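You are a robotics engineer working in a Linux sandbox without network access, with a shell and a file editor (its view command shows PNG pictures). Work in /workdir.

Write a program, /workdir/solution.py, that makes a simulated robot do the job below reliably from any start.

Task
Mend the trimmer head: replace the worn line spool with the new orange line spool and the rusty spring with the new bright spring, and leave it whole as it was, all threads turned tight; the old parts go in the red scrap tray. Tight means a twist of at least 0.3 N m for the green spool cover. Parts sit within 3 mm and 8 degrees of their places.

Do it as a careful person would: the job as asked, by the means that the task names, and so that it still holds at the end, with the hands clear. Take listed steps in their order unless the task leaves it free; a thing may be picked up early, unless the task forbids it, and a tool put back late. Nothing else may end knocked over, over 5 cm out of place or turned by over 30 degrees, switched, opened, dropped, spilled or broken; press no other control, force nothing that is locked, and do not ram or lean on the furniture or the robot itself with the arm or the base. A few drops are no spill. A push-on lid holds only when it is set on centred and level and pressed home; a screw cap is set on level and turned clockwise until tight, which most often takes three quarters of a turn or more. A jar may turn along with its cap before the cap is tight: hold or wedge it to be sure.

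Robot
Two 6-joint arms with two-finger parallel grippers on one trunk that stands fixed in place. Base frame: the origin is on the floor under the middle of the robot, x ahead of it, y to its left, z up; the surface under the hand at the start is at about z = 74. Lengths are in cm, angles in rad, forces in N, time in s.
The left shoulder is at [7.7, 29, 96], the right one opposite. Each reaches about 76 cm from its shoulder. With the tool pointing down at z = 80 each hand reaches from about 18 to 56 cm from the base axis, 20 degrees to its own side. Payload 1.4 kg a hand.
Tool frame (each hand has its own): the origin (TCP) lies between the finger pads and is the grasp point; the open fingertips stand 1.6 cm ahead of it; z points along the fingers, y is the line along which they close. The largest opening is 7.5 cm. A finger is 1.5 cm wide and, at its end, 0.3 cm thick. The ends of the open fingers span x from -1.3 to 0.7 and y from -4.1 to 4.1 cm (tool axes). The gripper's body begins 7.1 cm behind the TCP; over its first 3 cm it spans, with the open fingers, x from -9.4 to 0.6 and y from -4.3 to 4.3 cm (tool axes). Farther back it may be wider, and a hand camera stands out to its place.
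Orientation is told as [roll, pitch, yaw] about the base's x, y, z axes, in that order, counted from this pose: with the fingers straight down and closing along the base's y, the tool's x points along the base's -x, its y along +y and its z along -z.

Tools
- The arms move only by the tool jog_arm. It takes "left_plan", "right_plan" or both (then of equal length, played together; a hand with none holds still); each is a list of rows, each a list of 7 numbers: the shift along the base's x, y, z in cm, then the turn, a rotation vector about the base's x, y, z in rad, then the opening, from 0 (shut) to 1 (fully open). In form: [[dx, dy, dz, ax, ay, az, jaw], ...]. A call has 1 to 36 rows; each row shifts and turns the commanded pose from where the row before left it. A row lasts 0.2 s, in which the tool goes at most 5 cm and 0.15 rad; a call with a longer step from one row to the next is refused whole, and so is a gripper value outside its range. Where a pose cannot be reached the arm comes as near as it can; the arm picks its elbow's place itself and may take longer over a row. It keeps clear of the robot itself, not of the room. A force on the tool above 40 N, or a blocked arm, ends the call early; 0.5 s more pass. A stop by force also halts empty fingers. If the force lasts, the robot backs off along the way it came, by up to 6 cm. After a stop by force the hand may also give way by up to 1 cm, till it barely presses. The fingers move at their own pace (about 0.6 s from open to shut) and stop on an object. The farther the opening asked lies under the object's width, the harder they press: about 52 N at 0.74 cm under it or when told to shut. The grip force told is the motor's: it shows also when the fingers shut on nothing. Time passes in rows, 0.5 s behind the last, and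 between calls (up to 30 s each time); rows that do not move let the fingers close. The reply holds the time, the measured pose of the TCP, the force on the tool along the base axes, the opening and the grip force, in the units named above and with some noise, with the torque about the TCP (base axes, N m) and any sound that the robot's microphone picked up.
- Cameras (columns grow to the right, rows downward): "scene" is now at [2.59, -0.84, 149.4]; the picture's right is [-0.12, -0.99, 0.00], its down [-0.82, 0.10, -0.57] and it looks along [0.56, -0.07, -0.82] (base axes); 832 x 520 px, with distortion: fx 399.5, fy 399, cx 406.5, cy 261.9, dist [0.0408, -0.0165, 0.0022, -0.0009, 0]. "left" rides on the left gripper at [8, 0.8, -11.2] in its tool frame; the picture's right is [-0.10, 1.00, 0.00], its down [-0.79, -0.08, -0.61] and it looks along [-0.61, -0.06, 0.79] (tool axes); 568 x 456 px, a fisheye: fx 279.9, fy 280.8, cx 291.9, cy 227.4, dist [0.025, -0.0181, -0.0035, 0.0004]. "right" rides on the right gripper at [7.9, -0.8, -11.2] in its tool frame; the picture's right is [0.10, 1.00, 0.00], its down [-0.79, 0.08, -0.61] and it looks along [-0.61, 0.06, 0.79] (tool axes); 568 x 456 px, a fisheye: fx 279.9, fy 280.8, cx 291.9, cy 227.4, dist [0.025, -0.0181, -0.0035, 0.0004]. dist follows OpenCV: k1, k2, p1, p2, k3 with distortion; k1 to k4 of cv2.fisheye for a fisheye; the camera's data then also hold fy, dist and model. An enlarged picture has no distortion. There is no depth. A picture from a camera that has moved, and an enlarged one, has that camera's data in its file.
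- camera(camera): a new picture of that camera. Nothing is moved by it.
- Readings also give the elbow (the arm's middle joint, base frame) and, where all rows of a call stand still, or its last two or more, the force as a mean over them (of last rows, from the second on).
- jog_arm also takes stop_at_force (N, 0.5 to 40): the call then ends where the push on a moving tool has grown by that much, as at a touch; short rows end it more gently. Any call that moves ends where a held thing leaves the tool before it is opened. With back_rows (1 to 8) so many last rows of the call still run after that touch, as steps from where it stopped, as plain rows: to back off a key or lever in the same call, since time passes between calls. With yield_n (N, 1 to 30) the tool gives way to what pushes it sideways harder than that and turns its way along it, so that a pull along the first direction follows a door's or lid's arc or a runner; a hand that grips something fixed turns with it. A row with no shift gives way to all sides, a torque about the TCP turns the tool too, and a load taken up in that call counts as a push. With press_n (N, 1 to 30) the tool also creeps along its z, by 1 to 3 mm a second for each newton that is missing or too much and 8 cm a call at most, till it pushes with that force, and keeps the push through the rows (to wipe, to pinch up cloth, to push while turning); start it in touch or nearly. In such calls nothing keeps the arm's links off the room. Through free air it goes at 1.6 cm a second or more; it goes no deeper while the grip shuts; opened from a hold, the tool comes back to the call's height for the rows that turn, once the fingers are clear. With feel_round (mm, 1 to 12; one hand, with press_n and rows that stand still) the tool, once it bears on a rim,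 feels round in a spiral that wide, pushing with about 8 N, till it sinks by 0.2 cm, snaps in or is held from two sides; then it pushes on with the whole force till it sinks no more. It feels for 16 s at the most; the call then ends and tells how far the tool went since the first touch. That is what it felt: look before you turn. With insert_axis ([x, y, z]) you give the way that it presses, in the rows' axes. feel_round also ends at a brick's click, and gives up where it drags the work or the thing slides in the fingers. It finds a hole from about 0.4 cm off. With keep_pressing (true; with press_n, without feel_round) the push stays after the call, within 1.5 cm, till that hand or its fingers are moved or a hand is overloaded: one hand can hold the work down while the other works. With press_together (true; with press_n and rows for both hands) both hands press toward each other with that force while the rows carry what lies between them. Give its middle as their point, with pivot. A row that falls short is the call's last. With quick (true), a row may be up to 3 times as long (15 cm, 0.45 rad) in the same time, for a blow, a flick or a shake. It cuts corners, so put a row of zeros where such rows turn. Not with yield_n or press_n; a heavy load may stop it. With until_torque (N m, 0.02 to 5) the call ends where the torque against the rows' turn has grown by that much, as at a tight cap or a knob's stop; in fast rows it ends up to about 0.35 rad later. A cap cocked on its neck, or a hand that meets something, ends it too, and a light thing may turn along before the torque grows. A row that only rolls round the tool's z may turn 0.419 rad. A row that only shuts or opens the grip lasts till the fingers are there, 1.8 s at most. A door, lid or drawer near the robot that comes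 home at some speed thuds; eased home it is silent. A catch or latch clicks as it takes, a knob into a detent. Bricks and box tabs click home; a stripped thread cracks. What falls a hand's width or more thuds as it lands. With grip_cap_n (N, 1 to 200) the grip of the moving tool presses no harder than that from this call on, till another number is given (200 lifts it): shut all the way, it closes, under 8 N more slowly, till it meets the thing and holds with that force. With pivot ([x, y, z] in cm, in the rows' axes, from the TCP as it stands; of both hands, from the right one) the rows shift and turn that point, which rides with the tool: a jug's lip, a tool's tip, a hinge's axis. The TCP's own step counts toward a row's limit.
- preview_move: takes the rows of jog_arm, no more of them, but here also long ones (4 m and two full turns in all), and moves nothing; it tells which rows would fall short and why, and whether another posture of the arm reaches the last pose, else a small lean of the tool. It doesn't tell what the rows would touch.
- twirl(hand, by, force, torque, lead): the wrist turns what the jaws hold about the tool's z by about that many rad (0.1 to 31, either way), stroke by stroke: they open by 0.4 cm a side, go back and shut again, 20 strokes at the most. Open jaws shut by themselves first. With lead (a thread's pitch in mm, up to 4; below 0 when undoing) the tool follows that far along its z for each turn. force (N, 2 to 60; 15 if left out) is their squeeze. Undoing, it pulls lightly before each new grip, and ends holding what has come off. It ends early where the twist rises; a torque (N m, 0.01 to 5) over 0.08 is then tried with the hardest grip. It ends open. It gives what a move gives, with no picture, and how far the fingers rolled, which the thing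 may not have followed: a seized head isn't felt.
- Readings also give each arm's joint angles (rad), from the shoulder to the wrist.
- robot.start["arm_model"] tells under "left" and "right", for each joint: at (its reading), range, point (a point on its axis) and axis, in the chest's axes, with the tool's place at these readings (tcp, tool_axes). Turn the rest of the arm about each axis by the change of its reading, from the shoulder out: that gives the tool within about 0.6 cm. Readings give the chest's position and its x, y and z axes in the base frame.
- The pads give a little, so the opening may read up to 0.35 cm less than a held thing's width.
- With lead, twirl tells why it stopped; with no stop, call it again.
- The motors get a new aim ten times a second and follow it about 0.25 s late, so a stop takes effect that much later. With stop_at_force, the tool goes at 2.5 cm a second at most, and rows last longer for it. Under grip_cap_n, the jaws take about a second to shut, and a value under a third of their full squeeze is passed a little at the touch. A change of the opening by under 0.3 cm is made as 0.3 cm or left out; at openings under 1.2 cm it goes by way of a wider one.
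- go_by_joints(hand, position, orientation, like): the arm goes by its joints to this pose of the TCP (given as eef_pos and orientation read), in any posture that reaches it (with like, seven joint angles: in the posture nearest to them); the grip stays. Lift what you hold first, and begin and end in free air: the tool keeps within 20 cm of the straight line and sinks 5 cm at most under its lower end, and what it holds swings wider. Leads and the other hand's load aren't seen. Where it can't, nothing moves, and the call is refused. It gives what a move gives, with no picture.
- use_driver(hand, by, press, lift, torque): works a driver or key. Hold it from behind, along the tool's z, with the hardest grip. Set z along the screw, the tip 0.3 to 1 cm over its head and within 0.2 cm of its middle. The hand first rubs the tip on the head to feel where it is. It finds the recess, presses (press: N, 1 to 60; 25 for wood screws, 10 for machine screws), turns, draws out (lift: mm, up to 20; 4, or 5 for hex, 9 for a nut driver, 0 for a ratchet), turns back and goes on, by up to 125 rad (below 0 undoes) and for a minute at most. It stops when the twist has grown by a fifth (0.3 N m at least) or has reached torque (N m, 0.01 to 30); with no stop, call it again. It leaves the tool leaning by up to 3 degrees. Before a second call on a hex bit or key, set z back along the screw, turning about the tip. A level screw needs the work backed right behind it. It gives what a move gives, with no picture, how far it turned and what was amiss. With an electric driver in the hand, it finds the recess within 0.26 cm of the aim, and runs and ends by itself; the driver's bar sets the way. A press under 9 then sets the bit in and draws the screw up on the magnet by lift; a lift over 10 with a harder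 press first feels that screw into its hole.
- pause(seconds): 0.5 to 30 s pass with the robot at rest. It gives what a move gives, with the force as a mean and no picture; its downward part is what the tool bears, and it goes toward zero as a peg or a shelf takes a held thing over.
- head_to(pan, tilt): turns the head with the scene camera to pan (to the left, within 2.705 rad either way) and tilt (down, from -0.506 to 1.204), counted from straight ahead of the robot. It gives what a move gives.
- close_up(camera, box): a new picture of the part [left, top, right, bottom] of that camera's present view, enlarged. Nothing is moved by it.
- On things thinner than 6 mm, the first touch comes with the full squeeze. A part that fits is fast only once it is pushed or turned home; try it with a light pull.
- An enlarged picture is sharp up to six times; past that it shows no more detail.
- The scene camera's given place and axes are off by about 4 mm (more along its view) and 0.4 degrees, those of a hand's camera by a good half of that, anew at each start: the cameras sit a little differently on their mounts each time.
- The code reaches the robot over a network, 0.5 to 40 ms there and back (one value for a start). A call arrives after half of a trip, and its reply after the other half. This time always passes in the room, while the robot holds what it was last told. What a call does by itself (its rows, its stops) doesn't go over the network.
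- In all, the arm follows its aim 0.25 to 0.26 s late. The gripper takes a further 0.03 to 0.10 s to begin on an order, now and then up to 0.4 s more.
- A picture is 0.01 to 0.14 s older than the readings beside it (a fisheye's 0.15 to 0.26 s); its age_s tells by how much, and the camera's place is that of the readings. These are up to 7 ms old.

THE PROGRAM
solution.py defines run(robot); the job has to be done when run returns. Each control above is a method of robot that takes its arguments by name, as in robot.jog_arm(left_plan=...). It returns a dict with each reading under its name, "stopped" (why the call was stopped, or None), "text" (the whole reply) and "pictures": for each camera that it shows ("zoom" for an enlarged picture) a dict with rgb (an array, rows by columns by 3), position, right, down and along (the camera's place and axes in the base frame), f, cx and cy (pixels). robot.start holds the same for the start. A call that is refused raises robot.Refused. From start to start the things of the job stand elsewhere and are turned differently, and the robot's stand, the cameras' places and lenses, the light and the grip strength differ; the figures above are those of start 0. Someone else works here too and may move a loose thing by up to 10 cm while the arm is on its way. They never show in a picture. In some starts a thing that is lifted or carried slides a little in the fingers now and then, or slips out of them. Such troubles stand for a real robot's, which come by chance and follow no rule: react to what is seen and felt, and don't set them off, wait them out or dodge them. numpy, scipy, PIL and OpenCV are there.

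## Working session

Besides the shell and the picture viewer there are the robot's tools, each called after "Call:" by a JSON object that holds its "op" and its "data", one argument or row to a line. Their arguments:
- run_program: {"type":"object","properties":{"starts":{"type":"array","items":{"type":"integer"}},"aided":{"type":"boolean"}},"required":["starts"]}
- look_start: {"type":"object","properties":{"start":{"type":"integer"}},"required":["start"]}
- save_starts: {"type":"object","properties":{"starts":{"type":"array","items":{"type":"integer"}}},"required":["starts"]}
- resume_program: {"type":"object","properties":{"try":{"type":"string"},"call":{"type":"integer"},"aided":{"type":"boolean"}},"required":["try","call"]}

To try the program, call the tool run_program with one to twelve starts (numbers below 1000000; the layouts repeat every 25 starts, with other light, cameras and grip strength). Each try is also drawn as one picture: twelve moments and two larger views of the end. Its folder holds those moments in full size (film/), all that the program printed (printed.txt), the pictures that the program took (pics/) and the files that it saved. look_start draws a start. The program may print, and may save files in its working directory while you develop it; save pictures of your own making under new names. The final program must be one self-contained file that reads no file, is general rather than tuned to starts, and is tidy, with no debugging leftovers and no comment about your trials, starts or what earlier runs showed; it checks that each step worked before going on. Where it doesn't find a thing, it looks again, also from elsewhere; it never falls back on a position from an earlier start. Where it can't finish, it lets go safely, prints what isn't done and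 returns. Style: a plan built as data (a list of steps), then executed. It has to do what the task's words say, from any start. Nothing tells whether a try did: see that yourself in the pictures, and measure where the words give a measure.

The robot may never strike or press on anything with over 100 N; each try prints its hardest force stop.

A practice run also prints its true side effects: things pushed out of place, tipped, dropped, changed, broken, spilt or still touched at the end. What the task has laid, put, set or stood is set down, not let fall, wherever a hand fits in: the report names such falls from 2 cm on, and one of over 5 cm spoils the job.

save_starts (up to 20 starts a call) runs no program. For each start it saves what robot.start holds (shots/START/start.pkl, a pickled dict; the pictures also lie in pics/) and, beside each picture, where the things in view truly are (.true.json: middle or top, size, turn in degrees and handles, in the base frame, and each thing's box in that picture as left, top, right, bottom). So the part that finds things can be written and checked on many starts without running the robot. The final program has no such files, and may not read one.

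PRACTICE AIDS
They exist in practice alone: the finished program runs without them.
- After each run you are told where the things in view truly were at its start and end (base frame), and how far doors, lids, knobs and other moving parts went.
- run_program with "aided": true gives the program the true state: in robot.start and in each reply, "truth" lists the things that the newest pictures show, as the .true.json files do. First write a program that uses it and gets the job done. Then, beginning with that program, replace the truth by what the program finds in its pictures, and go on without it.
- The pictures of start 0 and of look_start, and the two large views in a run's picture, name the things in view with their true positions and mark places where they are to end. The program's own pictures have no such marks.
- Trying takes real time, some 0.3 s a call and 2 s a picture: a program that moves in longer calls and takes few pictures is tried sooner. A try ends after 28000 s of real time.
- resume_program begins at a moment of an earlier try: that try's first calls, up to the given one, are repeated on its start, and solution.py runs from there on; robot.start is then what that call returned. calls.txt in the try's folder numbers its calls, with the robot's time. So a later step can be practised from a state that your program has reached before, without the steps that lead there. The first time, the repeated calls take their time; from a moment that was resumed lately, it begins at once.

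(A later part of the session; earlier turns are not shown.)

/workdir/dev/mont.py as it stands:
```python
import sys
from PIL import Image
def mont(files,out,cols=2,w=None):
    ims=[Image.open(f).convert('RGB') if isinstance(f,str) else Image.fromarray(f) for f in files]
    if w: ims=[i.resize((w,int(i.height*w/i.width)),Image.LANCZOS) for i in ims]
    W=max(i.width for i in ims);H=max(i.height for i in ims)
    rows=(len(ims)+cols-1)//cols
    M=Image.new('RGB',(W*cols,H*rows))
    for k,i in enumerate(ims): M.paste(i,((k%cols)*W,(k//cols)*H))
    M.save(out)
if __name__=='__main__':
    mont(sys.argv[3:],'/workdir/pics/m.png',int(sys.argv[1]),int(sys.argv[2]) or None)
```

View /workdir/pics/m.png

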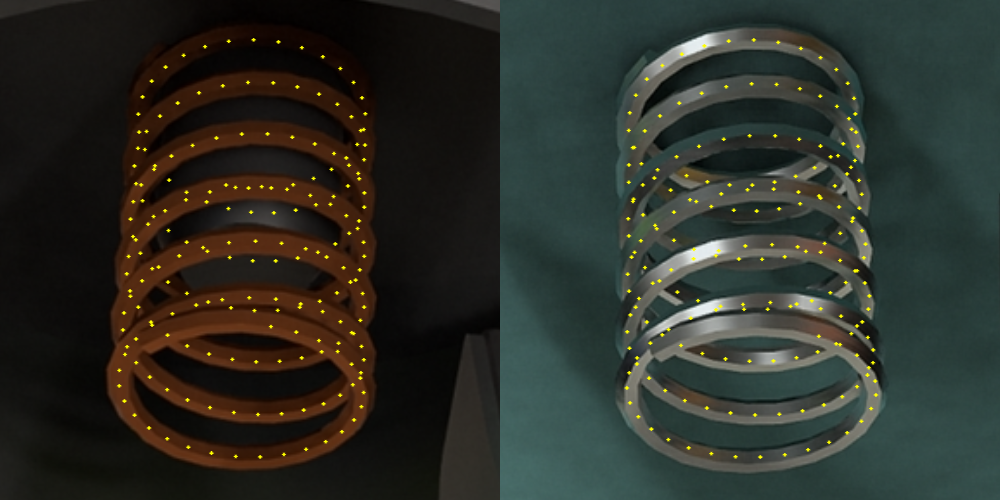

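```bash
cd /workdir; ls; ls dev runs; cd dev; cat mk.sh; cat kin.py base.py model.py | cut -c1-220
```

```text
dev
mont.py
pics
runs
shots
solution.py
start0
dev:
an2.py
arm.py
base.py
dv.py
e1.py
e2.py
e3.py
e4.py
e5.py
e6.py
e7.py
e8.py
helix.py
kin.py
mk.sh
model.py
mont.py
plot.py
reach.py
t1.py
t2.py
t3.py
vis.py
x.py

runs:
002_start1
004_start0
005_start0
006_start0
007_start0
008_start0
009_start0
009_start1
010_start1
011_start1
012_start1
013_start1
014_start1
015_start1
016_start1
017_start1
#!/bin/bash
cd /workdir/dev; cat "$@" > ../solution.py
import numpy as np, cv2, pickle
from scipy.spatial.transform import Rotation as Rot
DOWN = np.diag([-1.0, 1.0, -1.0])
def rotvec(v): return Rot.from_rotvec(v).as_matrix()
def logrot(R): return Rot.from_matrix(R).as_rotvec()
def tool_axes(yaw, lean): return rotvec([0,0,yaw]) @ rotvec([0,-lean,0]) @ DOWN
def read_pose(r, hand):
    return np.array(r[hand+'_eef_pos'],float), Rot.from_euler('xyz', r[hand+'_orientation']).as_matrix() @ DOWN
class Chain:
    def __init__(s, m, chest):
        k=[0,1,3,4,5,6]
        s.at=np.array(m['at'])[k]; s.range=np.array(m['range'])[k]
        s.point=np.array(m['point'])[k]+chest; s.axis=np.array(m['axis'])[k]
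        s.axis/=np.linalg.norm(s.axis,axis=1)[:,None]
        s.tcp=np.array(m['tcp'])+chest; s.R=Rot.from_matrix(np.array(m['tool_axes']).T).as_matrix()
    def fk(s,q):
        R=np.eye(3); t=np.zeros(3); ax=[]; pt=[]
        for a,p,d in zip(s.axis,s.point,q-s.at):
            ax.append(R@a); pt.append(R@p+t)
            Rj=cv2.Rodrigues(a*d)[0]
            t=t+R@(p-Rj@p); R=R@Rj
        P=R@s.tcp+t; ax=np.array(ax); pt=np.array(pt)
        J=np.vstack([np.cross(ax,P-pt).T, ax.T])
        return P,R@s.R,J,pt
    def ik(s,P,R,q=None):
        if q is None:
            q=np.array([0,0.9,1.8,0.6,1.57,0.]); 
            d=P-s.point[0]; q[0]=np.arctan2(d[1],d[0])*s.axis[0][2]
        W=np.array([1,1,1,20,20,20.])
        for i in range(60):
            p,r,J,_=s.fk(q)
            e=np.r_[P-p,cv2.Rodrigues(R@r.T)[0].ravel()]*W
            if np.linalg.norm(e)<0.01: break
            J=J*W[:,None]
            dq=np.linalg.solve(J.T@J+np.eye(6)*1.0,J.T@e)
            q=np.clip(q+dq*min(1,0.4/np.abs(dq).max()),s.range[:,0],s.range[:,1])
        return q,np.linalg.norm(e)
from PIL import Image
np.set_printoptions(precision=2,suppress=True,linewidth=200)
def project(pic,P):
    d=np.atleast_2d(P)-pic['position']
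    x,y,z=d@pic['right'],d@pic['down'],d@pic['along']
    if pic.get('model')=='fisheye':
        r=np.hypot(x,y)+1e-9; t=np.arctan2(r,z); k=pic['dist']
        s=t*(1+k[0]*t**2+k[1]*t**4+k[2]*t**6+k[3]*t**8)/r
        a,b=x*s,y*s
    else:
        a,b=x/z,y/z
        if 'dist' in pic:
            k1,k2,p1,p2,k3=pic['dist']; r2=a*a+b*b; s=1+k1*r2+k2*r2**2+k3*r2**3
            a,b=a*s+2*p1*a*b+p2*(r2+2*a*a), b*s+p1*(r2+2*b*b)+2*p2*a*b
    return np.c_[pic['f']*a+pic['cx'],pic.get('fy',pic['f'])*b+pic['cy']]
class Rig:
    def __init__(s,robot):
        s.robot=robot; s.last=robot.start; s.log=[]
        s.cmd={h:read_pose(s.last,h) for h in('left','right')}
        s.jaw={h:(1.0 if s.last[h+'_finger_force']<2 else 0.0) for h in('left','right')}
    def rows(s,h,P,R,step=3.0,turn=0.12,jaw=None):
        p,r=s.cmd[h]; d=np.asarray(P,float)-p; w=logrot(R@r.T)
        n=int(max(1,np.ceil(np.linalg.norm(d)/step),np.ceil(np.linalg.norm(w)/turn)))
        if jaw is not None: s.jaw[h]=jaw
        return [[*map(float,d/n),*map(float,w/n),s.jaw[h]]]*n
    def jog(s,h,rows,**kw):
        r=s.robot.jog_arm(**{h+'_plan':rows},**kw); s.last=r
        return r
    def move(s,h,P,R=None,step=3.0,turn=0.12,jaw=None,tag='',**kw):
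        if R is None: R=s.cmd[h][1]
        rows=s.rows(h,P,R,step,turn,jaw)
        for i in range(0,len(rows),36):
            r=s.jog(h,rows[i:i+36],**kw)
        s.cmd[h]=(np.array(P,float),R); s.show(h,tag)
        return r
    def show(s,h,tag=''):
        r=s.last; p,R=read_pose(r,h)
        print(tag,'t%.1f'%r['t'],h[0],'p',p,'dp',p-s.cmd[h][0],'dR',np.degrees(logrot(R@s.cmd[h][1].T)),'F',r[h+'_contact_force'],'T',r[h+'_torque'],'w',r[h+'_width'],r[h+'_finger_force'],r['stopped'] or '',{k:v for k,v 
    def shot(s,cam,name,P=None,rad=None):
        if P is None:
            r=s.robot.camera(camera=cam); pic=r['pictures'][cam]; s.__dict__.setdefault('pic',{})[cam]=pic
        else:
            b=s.pic[cam]; u=project(b,P)[0]; hh=b['f']*rad/np.linalg.norm(P-b['position']); H,W=b['rgb'].shape[:2]
            box=[int(max(0,u[0]-hh*W/H)),int(max(0,u[1]-hh)),int(min(W,u[0]+hh*W/H)),int(min(H,u[1]+hh))]
            r=s.robot.close_up(camera=cam,box=box); pic=r['pictures']['zoom']
        pickle.dump(dict(pic=pic,cam=cam,truth=r.get('truth'),state={k:v for k,v in s.last.items() if k not in('pictures','text')}),open(name+'.pkl','wb'))
        Image.fromarray(pic['rgb']).save(name+'.png')
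        return pic
    def truth(s,tag='',names=None):
        r=s.robot.camera(camera='scene'); T={t['name']:t for t in r['truth']}
        for n,t in T.items():
            if 'centre' in t and (names is None or any(k in n for k in names)): print('   TRUTH',tag,n,t['centre'],'yaw',t['yaw'],'tilt',t['tilt'],t['foot_top_z'])
        return T
MODEL={'left': {'at': [-0.6545, 0.08814, 0.0, 1.73381, 1.32104, 1.58424, -0.64263], 'range': [[-2.58309, 3.01942], [-1.53589, 2.05949], [0.0, 0.0], [0.03491, 3.05433], [-1.53589, 1.53589], [0.03491, 3.10669], [-2.05949, 
```

```bash
cd /workdir/dev; cat vis.py helix.py
```

```text
from scipy.ndimage import map_coordinates, gaussian_filter1d
UP = np.array([0.0, 0.0, 1.0])
def unit(v): return v / np.linalg.norm(v, axis=-1, keepdims=True)
class View:
    """A picture with its camera model."""
    def __init__(self, pic):
        self.rgb = np.asarray(pic['rgb'], np.float32)
        self.eye = np.array(pic['position'], float)
        self.axes = Rot.from_matrix(np.column_stack([pic['right'], pic['down'], pic['along']])).as_matrix()
        self.K = np.array([[pic['f'], 0, pic['cx']], [0, pic.get('fy', pic['f']), pic['cy']], [0, 0, 1.0]])
        self.fisheye = pic.get('model') == 'fisheye'
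        self.dist = np.array(pic.get('dist', np.zeros(5)), float)
        self.size = np.array(self.rgb.shape[1::-1])
    def project(self, points):
        x, y, z = ((np.atleast_2d(points) - self.eye) @ self.axes).T
        k = self.dist
        if self.fisheye:
            r = np.hypot(x, y) + 1e-9
            t = np.arctan2(r, z)
            s = t * (1 + k[0] * t**2 + k[1] * t**4 + k[2] * t**6 + k[3] * t**8) / r
            a, b = x * s, y * s
        else:
            a, b = x / np.maximum(z, 0.1), y / np.maximum(z, 0.1)
            r = np.minimum(a * a + b * b, 2.5)
            s = 1 + k[0] * r + k[1] * r**2 + k[4] * r**3
            a, b = a * s + 2 * k[2] * a * b + k[3] * (r + 2 * a * a), b * s + k[2] * (r + 2 * b * b) + 2 * k[3] * a * b
        return np.column_stack([a, b]) * self.K[[0, 1], [0, 1]] + self.K[:2, 2]
    def rays(self, pixels):
        undistort = cv2.fisheye.undistortPoints if self.fisheye else cv2.undistortPoints
        flat = undistort(np.array(pixels, float).reshape(-1, 1, 2), self.K, self.dist).reshape(-1, 2)
        return unit(np.column_stack([flat, np.ones(len(flat))])) @ self.axes.T
    def on_level(self, pixels, z):
        d = self.rays(pixels)
        return self.eye + d * ((z - self.eye[2]) / np.minimum(d[:, 2:], -1e-3))

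class Lathe:
    """A solid of revolution; profile is (radius, height) from the foot up."""
    def __init__(self, profile):
        self.r, self.z = np.array(profile, float).T
    def inside(self, p, margin=0.0):
        z = p[..., 2]
        r = np.interp(z, self.z + np.arange(len(self.z)) * 1e-6, self.r)
        return (z > self.z[0] - margin) & (z < self.z[-1] + margin) & (np.hypot(p[..., 0], p[..., 1]) < r + margin)
    def outline(self, eye):
        """Points of the outer outline as seen from eye, with the outward directions."""
        points, tangents, outs = [], [], []
        for r, z in zip(self.r, self.z):
            a = np.linspace(0, 2 * np.pi, int(120 * r / self.r.max()), endpoint=False)
            radial = np.column_stack([np.cos(a), np.sin(a), 0 * a])
            points.append(r * radial + z * UP); tangents.append(np.cross(UP, radial))
        bearing, far = np.arctan2(eye[1], eye[0]), np.hypot(*eye[:2]) + 1e-9
        for r0, z0, r1, z1 in zip(self.r, self.z, self.r[1:], self.z[1:]):
            c = (r0 + (r1 - r0) / max(z1 - z0, 1e-6) * (eye[2] - z0)) / far
            if abs(c) < 1:
                n = max(1, int(19 * np.hypot(r1 - r0, z1 - z0) / self.r.max()))
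                s = (np.arange(n)[:, None] + 0.5) / n
                for a in (bearing - np.arccos(c), bearing + np.arccos(c)):
                    radial = np.array([np.cos(a), np.sin(a), 0])
                    along = (r1 - r0) * radial + (z1 - z0) * UP
                    points.append(r0 * radial + z0 * UP + s * along); tangents.append(np.tile(along, (n, 1)))
        return grazing(self, np.vstack(points), np.vstack(tangents), eye)
class Block:
    def __init__(self, half_x, half_y, low, high):
        self.low, self.high = np.array([-half_x, -half_y, low]), np.array([half_x, half_y, high])
    def inside(self, p, margin=0.0):
        return np.all((p > self.low - margin) & (p < self.high + margin), axis=-1)
    def outline(self, eye):
        points, tangents = [], []
        for k in range(3):
            n = int((self.high[k] - self.low[k]) / 0.25)
            for a in (self.low, self.high):
                for b in (self.low, self.high):
                    p = np.zeros((n, 3))
                    p[:, k] = np.linspace(self.low[k] + 0.3, self.high[k] - 0.3, n)
                    p[:, k - 1], p[:, k - 2] = a[k - 1], b[k - 2]
                    points.append(p); tangents.append(np.tile(np.eye(3)[k], (n, 1)))
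        return grazing(self, np.vstack(points), np.vstack(tangents), eye)
RAY_STEPS = np.sinh(np.linspace(-1, 1, 121) * 5.5) * 0.08
def grazing(shape, points, tangents, eye):
    sight = unit(points - eye)
    across = unit(np.cross(sight, tangents) + 1e-12)
    line = points[:, None] + sight[:, None] * RAY_STEPS[:, None]
    plus, minus = (shape.inside(line + s * across[:, None]).any(axis=1) for s in (0.015, -0.015))
    keep = plus != minus
    return points[keep], np.where(plus[:, None], -across, across)[keep]

def ramp(x, a, b): return np.clip((x - a) / (b - a), 0, 1)
def tint(rgb):
    """Log ratios red/green and green/blue."""
    l = np.log(rgb + 6.0)
    return l[..., 0] - l[..., 1], l[..., 1] - l[..., 2]
def is_green(rgb):
    rg, gb = tint(rgb); return ramp(gb, 0.35, 0.6) * ramp(-rg, -0.02, 0.08)
def is_orange(rgb):
    rg, gb = tint(rgb); return ramp(gb, 0.45, 0.65) * ramp(rg, 0.02, 0.12)
def is_mat(rgb):
    rg, gb = tint(rgb); return ramp(-rg, 0.08, 0.2) * ramp(-gb, -0.35, -0.2)
def is_wood(rgb):
    rg, gb = tint(rgb); return ramp(rg, 0.0, 0.08) * ramp(-rg, -0.55, -0.4) * ramp(gb, 0.05, 0.12)

def edge_offsets(view, pixels, normals, reach, inner, outer):
    """How far along each normal the edge between the inner and the outer colour lies, and how clear it is."""
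    gap = 4
    s = np.arange(-reach - gap, reach + gap + 1, dtype=np.float32)
    side = normals[:, ::-1] * [1, -1]
    grid = pixels[:, None] + normals[:, None] * s[:, None]
    strip = np.mean([cv2.remap(view.rgb, (grid + k * side[:, None]).astype(np.float32), None, cv2.INTER_LINEAR) for k in (-2, -1, 0, 1, 2)], axis=0)
    slope = np.linalg.norm(gaussian_filter1d(strip, 1.0, axis=1, order=1), axis=2)[:, gap:-gap]
    strip = gaussian_filter1d(strip, 1.0, axis=1)
    seen = np.all((grid > 2) & (grid < view.size - 3), axis=2)
    fits = (inner(strip) * seen)[:, :-2 * gap] * (outer(strip) * seen)[:, 2 * gap:]
    peak = np.zeros(slope.shape, bool)
    peak[:, 1:-1] = (slope[:, 1:-1] >= slope[:, :-2]) & (slope[:, 1:-1] > slope[:, 2:])
    score = peak * fits * np.sqrt(slope)
    rows, k = np.arange(len(score)), np.clip(score.argmax(axis=1), 1, 2 * reach - 1)
    a, b, c = slope[rows, k - 1], slope[rows, k], slope[rows, k + 1]
    offset = k - reach + np.clip(0.5 * (a - c) / np.minimum(a - 2 * b + c, -1e-6), -0.5, 0.5)
    return offset, peak[rows, k] * ramp(fits[rows, k], 0.2, 0.6) * ramp(b, 1.5, 5)

def fit_pose(view, looks, pose, slack, reaches=(24, 16, 10, 6, 4, 3), hidden=None, draw=None):
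    """looks: (shape, inner colour, outer colour). slack: how far position (cm) and turn (rad) may be off."""
    p0, R0 = pose
    p, R = np.array(p0, float), R0
    for reach in reaches:
        P, N, U, W = [], [], [], []
        for shape, inner, outer in looks:
            points, out = shape.outline((view.eye - p) @ R)
            if hidden is not None:
                keep = ~hidden(p + points @ R.T); points, out = points[keep], out[keep]
            if not len(points): continue
            u = view.project(p + points @ R.T)
            n = unit(view.project(p + (points + 0.01 * out) @ R.T) - u + 1e-12)
            offset, weight = edge_offsets(view, u, n, reach, inner, outer)
            P.append(points); N.append(n); U.append(u + n * offset[:, None]); W.append(weight)
        P, N, U, W = np.vstack(P), np.vstack(N), np.vstack(U), np.concatenate(W)
        for scale in (reach / 2, reach / 4, reach / 6):
            arm = P @ R.T
            u = view.project(p + arm)
            miss = np.sum((U - u) * N, axis=1)
            G = np.column_stack([np.sum((view.project(p + arm + 0.01 * e) - u) * N, axis=1) * 100 for e in np.eye(3)])
            J = np.hstack([G, np.cross(arm, G)])
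            w = W / (1 + (miss / scale) ** 2) ** 2 / (3 * scale) ** 2
            prior = 1 / np.square(slack)
            H = J.T @ (J * w[:, None]) + np.diag(prior)
            step = np.linalg.solve(H, J.T @ (w * miss) - prior * np.r_[p - p0, logrot(R @ R0.T)])
            p, R = p + step[:3], rotvec(step[3:]) @ R
    miss -= J @ step
    good = (W > 0.3) & (np.abs(miss) < 1.5)
    if draw is not None:
        for a, b, g, w in zip(view.project(p + P @ R.T), U, good, W):
            if np.all(np.abs(a)<5000): cv2.circle(draw, tuple(np.round(a*16).astype(int)), 20, (255, 255, 255) if g else (255, 0, 255) if w>0.3 else (0,0,255), -1, cv2.LINE_AA, 4)
    return dict(p=p, R=R, share=good.mean(), count=good.sum(), rms=np.sqrt(np.mean(miss[good] ** 2)) if good.any() else 9, sigma=np.sqrt(np.diag(np.linalg.inv(H))), P=P, miss=miss, W=W, G=G)
class Coil:
    """A helical spring, found by the edges that run along its wire."""
    def __init__(self, radius, wire, height, turns, dead, hand=1, dp=2):
        t = np.linspace(0, turns, int(turns * 30))
        z = np.interp(t, [0, dead, turns - dead, turns], [wire, wire * (1 + dp * dead), height - wire * (1 + dp * dead), height - wire])
        self.line = np.column_stack([radius * np.cos(2 * np.pi * t), hand * radius * np.sin(2 * np.pi * t), z - height / 2])
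        self.tangent = unit(np.gradient(self.line, axis=0))
        self.wire, self.middle = wire, np.array([0, 0, height / 2])
    def scores(self, view, field, centres, turns, stride=1):
        M = view.axes.T @ turns
        p = self.line[::stride] @ M.transpose(0, 2, 1) + ((centres - view.eye) @ view.axes)[:, None]
        t = self.tangent[::stride] @ M.transpose(0, 2, 1)
        flat = p[..., :2] / p[..., 2:]
        n = unit((t[..., :2] - flat * t[..., 2:])[..., ::-1] * [1, -1] + 1e-9)
        way = np.stack([n[..., 0] ** 2 - n[..., 1] ** 2, 2 * n[..., 0] * n[..., 1]], axis=-1)
        total = 0
        for side in (-1, 1):
            pixels = (flat + side * self.wire * n / p[..., 2:]) * view.K[0, 0] + view.K[:2, 2]
            total = total + cv2.remap(field, pixels.astype(np.float32), None, cv2.INTER_LINEAR)
        return (total * way).sum(axis=2).mean(axis=1) / 2
def edge_field(rgb):
    """Per pixel the direction of the edge as a doubled angle, its length saturating with contrast."""
    soft = cv2.GaussianBlur(np.sqrt(rgb), (0, 0), 0.8)
    gx, gy = cv2.Sobel(soft, -1, 1, 0) / 8, cv2.Sobel(soft, -1, 0, 1) / 8
    xx, yy, xy = (gx * gx).sum(axis=2), (gy * gy).sum(axis=2), (gx * gy).sum(axis=2)
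    size = np.sqrt(xx + yy) + 1e-6
    return np.dstack([xx - yy, 2 * xy]) / (size * (size + 0.4))[..., None]
def fit_coil(view, coil, pose, spread, depth, tilt):
    rng = np.random.default_rng(0)
    centre = pose[0] + pose[1] @ coil.middle
    sight = unit(centre - view.eye)
    scale = view.K[0, 0] / np.linalg.norm(centre - view.eye)
    field = edge_field(view.rgb)
    def scatter(centres, turns, across, along, tip, spin):
        n = len(centres)
        move = rng.normal(size=(n, 3)) * across
        move += (rng.normal(size=n) * along - move @ sight)[:, None] * sight
        return centres + move, turns @ rotvec(rng.normal(size=(n, 3)) * [tip, tip, 0]) @ rotvec(rng.normal(size=(n, 1)) * spin * UP)
    centres, turns = scatter(np.tile(centre, (3000, 1)), np.tile(pose[1], (3000, 1, 1)), spread, depth, tilt, 10)
    for blur, keep, tries, rounds, stride in ((0.09, 40, 20, 5, 3), (0.05, 12, 30, 8, 2), (0.02, 4, 40, 10, 1), (0.008, 2, 50, 16, 1)):
        soft = cv2.GaussianBlur(field, (0, 0), max(0.5, blur * scale))
        def rate(c, r):
            return coil.scores(view, soft, c, r, stride) - 0.002 * (((c - centre) @ sight / depth) ** 2 + np.sum((r[:, :, 2] - pose[1][:, 2]) ** 2, axis=1) / tilt ** 2)
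        score = rate(centres, turns)
        best = np.argsort(-score)[:keep]
        centres, turns, score = centres[best], turns[best], score[best]
        for k in range(rounds):
            size = (blur + 0.005) * 0.4 ** (k / rounds)
            c, r = scatter(np.repeat(centres, tries, 0), np.repeat(turns, tries, 0), 0.6 * size, 5 * size, 0.4 * size, 5 * size)
            s = rate(c, r)
            top = s.reshape(keep, tries).argmax(axis=1) + np.arange(keep) * tries
            better = s[top] > score
            centres[better], turns[better], score[better] = c[top[better]], r[top[better]], s[top[better]]
    k = score.argmax()
    return dict(p=centres[k] - turns[k] @ coil.middle, R=turns[k], score=score[k], c=centres[k])
```

```bash
cd /workdir/dev; cat arm.py x.py
```

```text
FRICTION = np.array([7, 28, 14, 12, 8, 8]) * 1e-3
class Trouble(Exception):
    pass
class Arm:
    def __init__(self, robot, name):
        self.robot, self.name = robot, name
        self.chain = Chain(robot.start.get('arm_model',MODEL)[name], np.array(robot.start['chest position']))
        self.q = np.delete(robot.start[name + '_joint angles'], 2)
        self.note(robot.start)
        self.aim = self.q.copy()
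        self.lag = np.array([-FRICTION, FRICTION])
        self.heading = np.zeros(6)
        self.jaw = 1.0
        self.shift, self.twist = np.zeros(3), np.eye(3)
        self.verbose = False; self.surplus = np.zeros(6)
    def note(self, reply):
        self.reply = reply
        self.read = read_pose(reply, self.name)
        self.q = self.chain.ik(*self.read, np.delete(reply[self.name + '_joint angles'], 2))[0]
        self.width = reply[self.name + '_width']
    @property
    def pose(self):
        return self.read[0] + self.shift, self.twist @ self.read[1]
    def joints_for(self, p, R, near):
        q, miss = self.chain.ik(p - self.shift, self.twist.T @ R, near)
        if miss > 0.1 or q[2] < 0.4:
            raise Trouble('out of reach %s %s' % (p, q))
        return q
    def play(self, aims, rest=1, **options):
        rows, (p, R) = [], self.chain.fk(self.aim)[:2]
        for aim in aims:
            p1, R1 = self.chain.fk(aim)[:2]
            step = np.r_[p1 - p, logrot(R1 @ R.T)]
            n = int(max(np.linalg.norm(step[:3]) / 4.9, np.linalg.norm(step[3:]) / 0.145)) + 1
            rows += [[*map(float, step / n), self.jaw]] * n
            p, R, self.aim = p1, R1, aim
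        rows += [[0, 0, 0, 0, 0, 0, self.jaw]] * rest
        for k in range(0, len(rows), 36):
            self.note(self.robot.jog_arm(**{self.name + '_plan': rows[k:k + 36]}, **options))
            if self.reply['stopped']:
                print('STOPPED', self.reply['stopped']); self.aim = self.q.copy(); break
    def follow(self, poses, rest=1, push=0):
        """Along the poses, each joint led by its own friction lag."""
        q, lead, aims, run = self.q, np.clip(self.aim - self.q - push, *self.lag), [], np.zeros(6)
        for p, R in poses:
            step = self.joints_for(p, R, q) - q
            q, lead = q + step, np.clip(lead + 8 * step, *self.lag)
            run = np.where(run * step >= 0, run + step, step)
            aims.append(q + lead + push)
        self.play(aims, rest)
        self.heading = np.where(np.abs(run) > 0.008, np.sign(run), 0)
    def learn(self):
        surplus = np.abs(self.heading) * (self.aim - self.q) - self.heading * self.lag[1]
        self.aim = self.aim - 0.5 * np.clip(surplus, -0.03, 0.03)
        band = np.clip(self.lag[1] + 0.15 * self.heading * surplus, 0.5 * FRICTION, 1.8 * FRICTION)
        self.lag = np.array([-band, band]); self.surplus = surplus
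    def line(self, p, R, pace=3.0):
        p0, R0 = self.pose
        turn = logrot(R @ R0.T)
        n = int(1.3 * max(np.linalg.norm(p - p0) / pace, np.linalg.norm(turn) / 0.11)) + 2
        s = np.arange(1, n + 1) / n
        s = s - 0.6 * np.sin(2 * np.pi * s) / (2 * np.pi)
        return [(p0 + k * (p - p0), rotvec(k * turn) @ R0) for k in s]
    def go(self, p, R=None, pace=3.0, within=None):
        p, R = np.array(p, float), self.pose[1] if R is None else R
        self.follow(self.line(p, R, pace), 2)
        self.learn()
        return self.settle(p, R, within) if within else 0
    def settle(self, p, R, within, tries=8):
        for attempt in range(tries):
            miss = np.r_[p - self.pose[0], logrot(R @ self.pose[1].T)]
            if self.verbose: print('     ', attempt, (miss * [10, 10, 10, 57, 57, 57]).round(1), ((self.aim - self.q) * 1e3).round())
            if np.linalg.norm(miss[:3] * [1, 1, 0.5]) < within and np.linalg.norm(miss[3:]) < 0.02:
                return attempt
            W = np.array([1, 1, 0.7, 8, 8, 5])
            J = self.chain.fk(self.q)[2] * W[:, None]
            step = np.linalg.solve(J.T @ J + 20 * np.eye(6), J.T @ (miss * W))
            lead = self.aim - self.q
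            lead = np.clip(lead + step * FRICTION / 0.005, np.minimum(lead, self.lag[0]), np.maximum(lead, self.lag[1]))
            self.play([self.q + lead + 0.8 * step])
        return tries
notf=lambda f:(lambda c:1-f(c))
COVER=Lathe([(4.4,0),(4.4,1.38),(4.32,1.6),(2.5,1.6),(2.5,3.2)]); BOARD=Block(5.5,8,0,1.8)
class X:
    def __init__(s,robot):
        s.robot=robot; s.A={h:Arm(robot,h) for h in('left','right')}; s.n=0; s.full={}; s.mount={}
        for h,a in s.A.items():
            a.jaw=0.0 if robot.start[h+'_finger_force']>3 else min(1,a.width/7.49)
        for c in('scene','left','right'):
            pic=robot.start['pictures'].get(c) or robot.camera(camera=c)['pictures'][c]
            v=s.full[c]=View(pic)
            if c!='scene': p,R=s.A[c].read; s.mount[c]=(R.T@(v.eye-p),R.T@v.axes)
    def zoom(s,cam,P,rad,name):
        v=s.full[cam]
        if cam!='scene':
            p,R=s.A[cam].pose; v.eye=p+R@s.mount[cam][0]; v.axes=R@s.mount[cam][1]
        u=v.project(P)[0]; hh=v.K[0,0]*np.arctan(rad/np.linalg.norm(P-v.eye)); W,H=v.size
        r=s.robot.close_up(camera=cam,box=[int(max(0,u[0]-hh)),int(max(0,u[1]-hh)),int(min(W,u[0]+hh)),int(min(H,u[1]+hh))])
        pic=dict(r['pictures']['zoom']); pose=None
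        if cam!='scene':
            a=s.A[cam]; pose=a.pose
            pic['position']=a.pose[0]+a.twist@(pic['position']-a.read[0])
            for k in('right','down','along'): pic[k]=a.twist@pic[k]
        pickle.dump(dict(pic=pic,cam=cam,truth=r.get('truth'),pose=pose),open(name+'.pkl','wb')); Image.fromarray(pic['rgb']).save(name+'.png')
        return View(pic)
    def fix(s,h,B,name):
        a=s.A[h]; v=s.zoom(h,B+[0,0,2],10,name)
        f=fit_pose(v,[(BOARD,is_wood,is_mat)],(B,np.eye(3)),[1,1,1,.08,.08,.08],(40,30,16,10,6,4,3))
        p,R=a.pose; a.shift=B+f['R'].T@(p-f['p'])-a.read[0]; a.twist=f['R'].T@a.twist
        print('fix',name,'shift',a.shift,'twist',np.degrees(logrot(a.twist)),'share %.2f rms %.2f'%(f['share'],f['rms']))
    def truth(s,*names,tag=''):
        r=s.robot.camera(camera='scene'); T={t['name']:t for t in r['truth']}
        for n,t in T.items():
            if 'centre' in t and any(k in n for k in names): print('     TRUTH',tag,n,t['centre'],'yaw',t['yaw'],'tilt',t['tilt'],t['foot_top_z'])
        return T
    def show(s,h,tag='',*names):
        a=s.A[h]; r=a.reply; p,R=a.pose
        ex={k:v for k,v in r.items() if not k.startswith(('left','right','chest','head','t','pictures','stopped'))}
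        print(tag,'t%.0f'%r['t'],p,np.degrees(Rot.from_matrix(R@DOWN).as_euler('xyz')).round(1),((a.aim-a.q)*1e3).round().astype(int),'F',r[h+'_contact_force'],'T',r[h+'_torque'],'w',a.width,r[h+'_finger_force'],ex or '',[(t['centre'],t['yaw'],t['tilt']) for t in r.get('truth',[]) if any(k in t['name'] for k in names)])
    def grip(s,h,cap):
        a=s.A[h]; a.jaw=0.0; a.play([],3,grip_cap_n=cap)
    def open(s,h,w=7.5):
        a=s.A[h]
        if a.jaw==0: a.play([a.q],1)
        a.jaw=w/7.5; a.play([],2)
def lean(h,P,deg,dy=0):
    return tool_axes(np.arctan2(P[1]-(30 if h=='left' else -30),P[0]-6)+np.radians(dy),np.radians(deg))
```

```bash
cd /workdir/dev; cat e5.py e6.py e7.py e8.py dv.py
```

```text
def run(robot):
    x=X(robot); B=np.array([51,3,74.]); a=x.A['left']; h='left'
    x.A['right'].go([25,-40,100],tool_axes(-0.4,0))
    G=B+[0,0,7.9]
    a.go(G+[0,0,8],lean(h,B,20)); x.fix(h,B,'f0')
    pose=lambda dy,dz:(G+[0,0,dz]-0.2*unit(lean(h,B,20,dy)[:,2]*[1,1,0]),lean(h,B,20,dy))
    for k in range(10):
        dz=0.1*k
        a.follow([pose(d,dz+2) for d in np.arange(60 if k else 0,-60.1,-6)],2)
        a.go(*pose(-60,dz),pace=0.7); x.fix(h,B,f'f{k}'); a.settle(*pose(-60,dz),0.1)
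        x.grip(h,40); x.show(h,'grip','cover')
        for dy in range(-60,60,40):
            a.follow([pose(d,dz+(d+60)/1200) for d in np.arange(dy+4,dy+40.1,4)],2); x.show(h,'turn','cover','worn')
        z=a.pose[0][2]
        a.follow([pose(60,dz+u) for u in np.linspace(0.2,1.5,6)],2); x.show(h,'lift','cover','worn')
        if a.pose[0][2]-z>0.8: break
        a.follow([pose(60,dz+u) for u in np.linspace(0.3,0.1,3)],2)
        x.open(h); a.go(*pose(60,dz+2))
    a.go(*pose(60,dz+6),pace=0.7); x.show(h,'up','cover','worn')
    a.go(*pose(0,dz+6)); x.show(h,'up','cover','worn'); x.fix(h,B,'up')
    P=np.array([38,6,74+3.3]); a.go(P+[0,0,11],lean(h,P,20)); x.show(h,'over','cover'); x.zoom(h,a.pose[0]-[0,0,2],7,'held')
    a.go(P+[0,0,1],pace=2,within=0.2); x.show(h,'low','cover')
    a.go(P+[0,0,-0.3],pace=0.5); x.show(h,'down','cover'); x.open(h); a.go(P+[0,0,12]); x.show(h,'off','cover')
    a.go([25,40,100],tool_axes(0.4,0))
    x.truth('cover','worn','rusty'); x.zoom('scene',B+[0,0,4],7,'s0')
def run(robot):
    print('arm_model' in robot.start, robot.start['pictures'].keys())
    x=X(robot); B=np.array([51,3,74.]); a=x.A['right']; h='right'; T=np.array([54.5,-35,74.4])
    R=lean(h,B,25); back=-0.3*unit(R[:,2]*[1,1,0])
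    G=B+[0,0,8.3]+back
    a.go(G+[-3,-3,12],R); a.go(G+[0,0,5],R); x.fix(h,B,'f0')
    a.go(G,R,pace=1,within=0.1); x.show(h,'at'); x.grip(h,30); x.show(h,'grip','worn')
    a.go(G+[0,0,1],R,pace=0.5); x.show(h,'up','worn')
    a.go(G+[0,0,5],R,pace=0.7); x.show(h,'up','worn','rusty'); x.fix(h,B,'f1')
    P=T+[0,-4,5.1]; R2=lean(h,P,25)
    a.go(P+[0,0,7],R2); x.show(h,'over','worn'); x.zoom(h,a.pose[0]-[0,0,3],7,'held')
    x.truth('rusty'); x.zoom('scene',B+[0,0,4],6,'s0')
    a.go(P+[0,0,-0.2],R2,pace=1); x.show(h,'down','worn'); x.open(h,6); a.go(P+[0,0,8],R2); x.show(h,'off','worn')
    x.open(h,3.6)
    G=B+[0,0,5.4]+back
    a.go(G+[0,0,7],R); x.show(h,'over');a.go(G+[0,0,3],R); x.fix(h,B,'f2'); x.zoom(h,B+[0,0,4.5],4,'z2')
    a.go(G,R,pace=0.7,within=0.1); x.show(h,'at','rusty'); x.zoom(h,B+[0,0,4.5],4,'z3');x.zoom('scene',B+[0,0,4],6,'s1')
    x.grip(h,12); x.show(h,'grip','rusty')
    a.go(G+[0,0,1],R,pace=0.5); x.show(h,'up','rusty')
    a.go(G+[0,0,6],R,pace=0.7); x.show(h,'up','rusty'); x.zoom(h,B+[0,0,7],6,'z4')
    P=T+[0,5,2.6]; R2=lean(h,P,25)
    a.go(P+[0,0,8],R2); x.show(h,'over','rusty'); x.zoom('scene',B+[0,0,4],6,'s2')
    a.go(P+[0,0,-0.1],R2,pace=1); x.show(h,'down','rusty'); x.open(h,4); a.go(P+[0,0,10],R2); x.show(h,'off','rusty')
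    a.go([25,-40,100],tool_axes(-0.4,0))
def run(robot):
    x=X(robot); B=np.array([51,3,74.]); a=x.A['left']; h='left'
    T=x.truth()
    def foot(n): return np.array([t for t in x.truth().values() if n in t['name']][0]['centre'])
    R=lean(h,B,20); a.go(B+[0,0,16],R); x.fix(h,B,'f0')
    for name,gz,half,w,cap,rad in [('bright',2.3,1.4,4.5,12,3.5),('orange',5.0,2.92,7.5,30,7)]:
        S=foot(name)-[0,0,half]; R1=lean(h,S,20); G=S+[0,0,gz]-0.1*unit(R1[:,2]*[1,1,0])
        x.zoom('scene',S+[0,0,half],rad,name+'_s')
        a.jaw=w/7.5; a.go(G+[0,0,10],R1); a.go(G+[0,0,4],R1); x.zoom(h,S+[0,0,half],rad,name+'_a')
        a.go(G,R1,pace=0.8,within=0.1); x.zoom(h,S+[0,0,half],rad,name+'_b'); x.grip(h,cap); x.show(h,'grip',name)
        a.go(G+[0,0,7.5],R1,pace=1.5); x.zoom(h,a.pose[0]-[0,0,gz-half],rad,name+'_c')
        a.go(B+[0,0,gz+7.3],R); x.fix(h,B,name+'_f'); x.zoom(h,a.pose[0]-[0,0,gz-half],rad,name+'_d')
        off=a.pose[0]-(foot(name)-[0,0,half]); print('off',off)
        for z in (6.3,5.4,4.6,3.9,3.1,2.8):
            a.go(B+off+[0,0,z],R,pace=0.4,within=0.08 if z>5.2 else None); x.show(h,'z%.1f'%z,name)
            if z==5.4: x.zoom(h,a.pose[0]-[0,0,gz-half],rad,name+'_e')
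        x.open(h,3.4 if name=='bright' else 6); a.go(B+off+[0,0,7],R,pace=1); x.zoom(h,B+[0,0,3.2+half],rad,name+'_g'); a.go(B+[-12,10,20],R); x.show(h,'off',name); x.zoom('scene',B+[0,0,4],7,name+'_h')
    name='cover'; S=foot(name)-[0,0,1.6]; R1=lean(h,S,20); G=S+[0,0,3.25]-0.2*unit(R1[:,2]*[1,1,0])
    a.jaw=1; a.go(G+[0,0,10],R1); a.go(G+[0,0,4],R1); x.zoom(h,S+[0,0,1],7,name+'_a')
    a.go(G+[0,0,0.2],R1,pace=0.8,within=0.1); x.grip(h,40); x.show(h,'grip',name)
    a.go(G+[0,0,10.5],R1,pace=2); a.go(B+[0,0,14],R); x.fix(h,B,name+'_f')
def run(robot):
    x=X(robot); B=np.array([51,3,74.]); a=x.A['left']; h='left'
    name='cover'; S=np.array(x.truth()['green spool cover']['centre'])-[0,0,1.6]; R1=lean(h,S,20); G=S+[0,0,3.25]-0.2*unit(R1[:,2]*[1,1,0])
    a.shift=np.array([-0.1,0,-0.38]); a.jaw=1; a.go(G+[0,0,10],R1)
    a.go(G+[0,0,0.1],R1,pace=0.8,within=0.1); x.grip(h,40); x.show(h,'grip',name); a.go(G+[0,0,10.5],R1,pace=2)
    a.go(B+[0,0,14.5],lean(h,B,20,20)); x.fix(h,B,'f0')
    v=x.zoom(h,a.pose[0]-[0,0,2],7,'held')
    f=fit_pose(v,[(COVER,is_green,notf(is_green))],(a.pose[0]-[0,0,3.4],np.eye(3)),[1,1,1,.1,.1,.001],(40,30,16,10,6,4,3))
    print(f['p']+1.6*f['R'][:,2],np.degrees(logrot(f['R'])),f['share'],f['rms']); x.truth('cover')
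    p,R=a.pose; hp,hR=f['R'].T@(p-f['p']),f['R'].T@R
    def pose(turn,z): Z=rotvec([0,0,-np.radians(turn-40)]); return B+[0,0,z]+Z@hp,Z@hR
    for z in (8.2,7.2,6.3,5.6,5.1,4.6):
        a.go(*pose(40,z),pace=0.4,within=0.1 if z>6 else None); x.show(h,'z%.1f'%z,'cover')
        if z>6: x.fix(h,B,'f1')
    for k in range(9):
        z=5.25-0.1*k
        for t in range(0 if k else 40,120,20):
            a.follow([pose(u,z-0.4) for u in np.arange(t+4,t+20.1,4)],2)
            lag=np.degrees(logrot(pose(t+20,z)[1]@a.pose[1].T))[2]
            if k<1 or k>5 or t==100: x.show(h,'k%d lag %.1f'%(k,lag),'cover')
            if abs(lag)>5: break
        x.open(h)
        if abs(lag)>5: break
        a.follow([pose(u,z+0.3) for u in np.arange(114,-0.1,-6)],2); a.settle(*pose(0,z-0.1),0.2); x.grip(h,40)
    a.go(B+[-10,8,20],lean(h,B,20)); x.show(h,'end','cover'); print(a.reply['text'][-200:])
import glob,sys,time,json
exec(open('/workdir/dev/kin.py').read()); exec(open('/workdir/dev/vis.py').read())
from mont import mont
from PIL import Image
np.set_printoptions(precision=2,suppress=True,linewidth=200)
def load(f):
    d=pickle.load(open(f,'rb')); return View(d['pic']),d
def loadpng(f):
    d=json.load(open(f[:-4]+'.json')); d['rgb']=np.array(Image.open(f).convert('RGB')); return View(d)
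def ring(im,v,p,R,r,z,col=(255,255,0),n=40):
    a=np.linspace(0,2*np.pi,n,endpoint=False)
    for u in v.project(p+np.c_[r*np.cos(a),r*np.sin(a),z+0*a]@R.T): cv2.circle(im,tuple(np.round(u*16).astype(int)),14,col,-1,cv2.LINE_AA,4)
def lastrun(k=-1): return sorted(glob.glob('/workdir/runs/*/'))[k]
from scipy.optimize import minimize
notf=lambda f:(lambda c:1-f(c))
def fitdims(make,x0,views,poses,slacks,step=0.1,maxfev=120):
    poses=[(lambda c:(c['p'],c['R']))(fit_pose(v,make(x0),p,s,(40,30,16,10,6,4))) for v,p,s in zip(views,poses,slacks)]
    def cost(x):
        t=0
        for v,p,s in zip(views,poses,slacks):
            c=fit_pose(v,make(x),p,s,(8,6)); m=c['miss'];w=c['W']
            t+=np.sum(w*np.log(1+m**2/0.25))/w.sum()
        return t/len(views)
    x0=np.array(x0,float)
    r=minimize(cost,x0,method='Nelder-Mead',options=dict(initial_simplex=np.vstack([x0,x0+step*np.eye(len(x0))]),maxfev=maxfev,xatol=0.003))
    print('dims',np.round(r.x,3).tolist(),r.fun)
    return r.x
exec(open('/workdir/dev/helix.py').read())
def drawcoil(v,coil,f):
    im=v.rgb.astype(np.uint8).copy(); U=v.project(f['c']+coil.line@f['R'].T); lo=np.maximum(U.mean(0)-np.ptp(U,axis=0).max()*0.6,0).astype(int); w=int(np.ptp(U,axis=0).max()*1.2)
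    k=500/w; im=cv2.warpAffine(im,np.array([[k,0,-k*lo[0]],[0,k,-k*lo[1]]]),(500,500))
    for u in (U-lo)*k: cv2.circle(im,tuple(np.round(u*16).astype(int)),20,(255,255,0),-1,cv2.LINE_AA,4)
    return im
```

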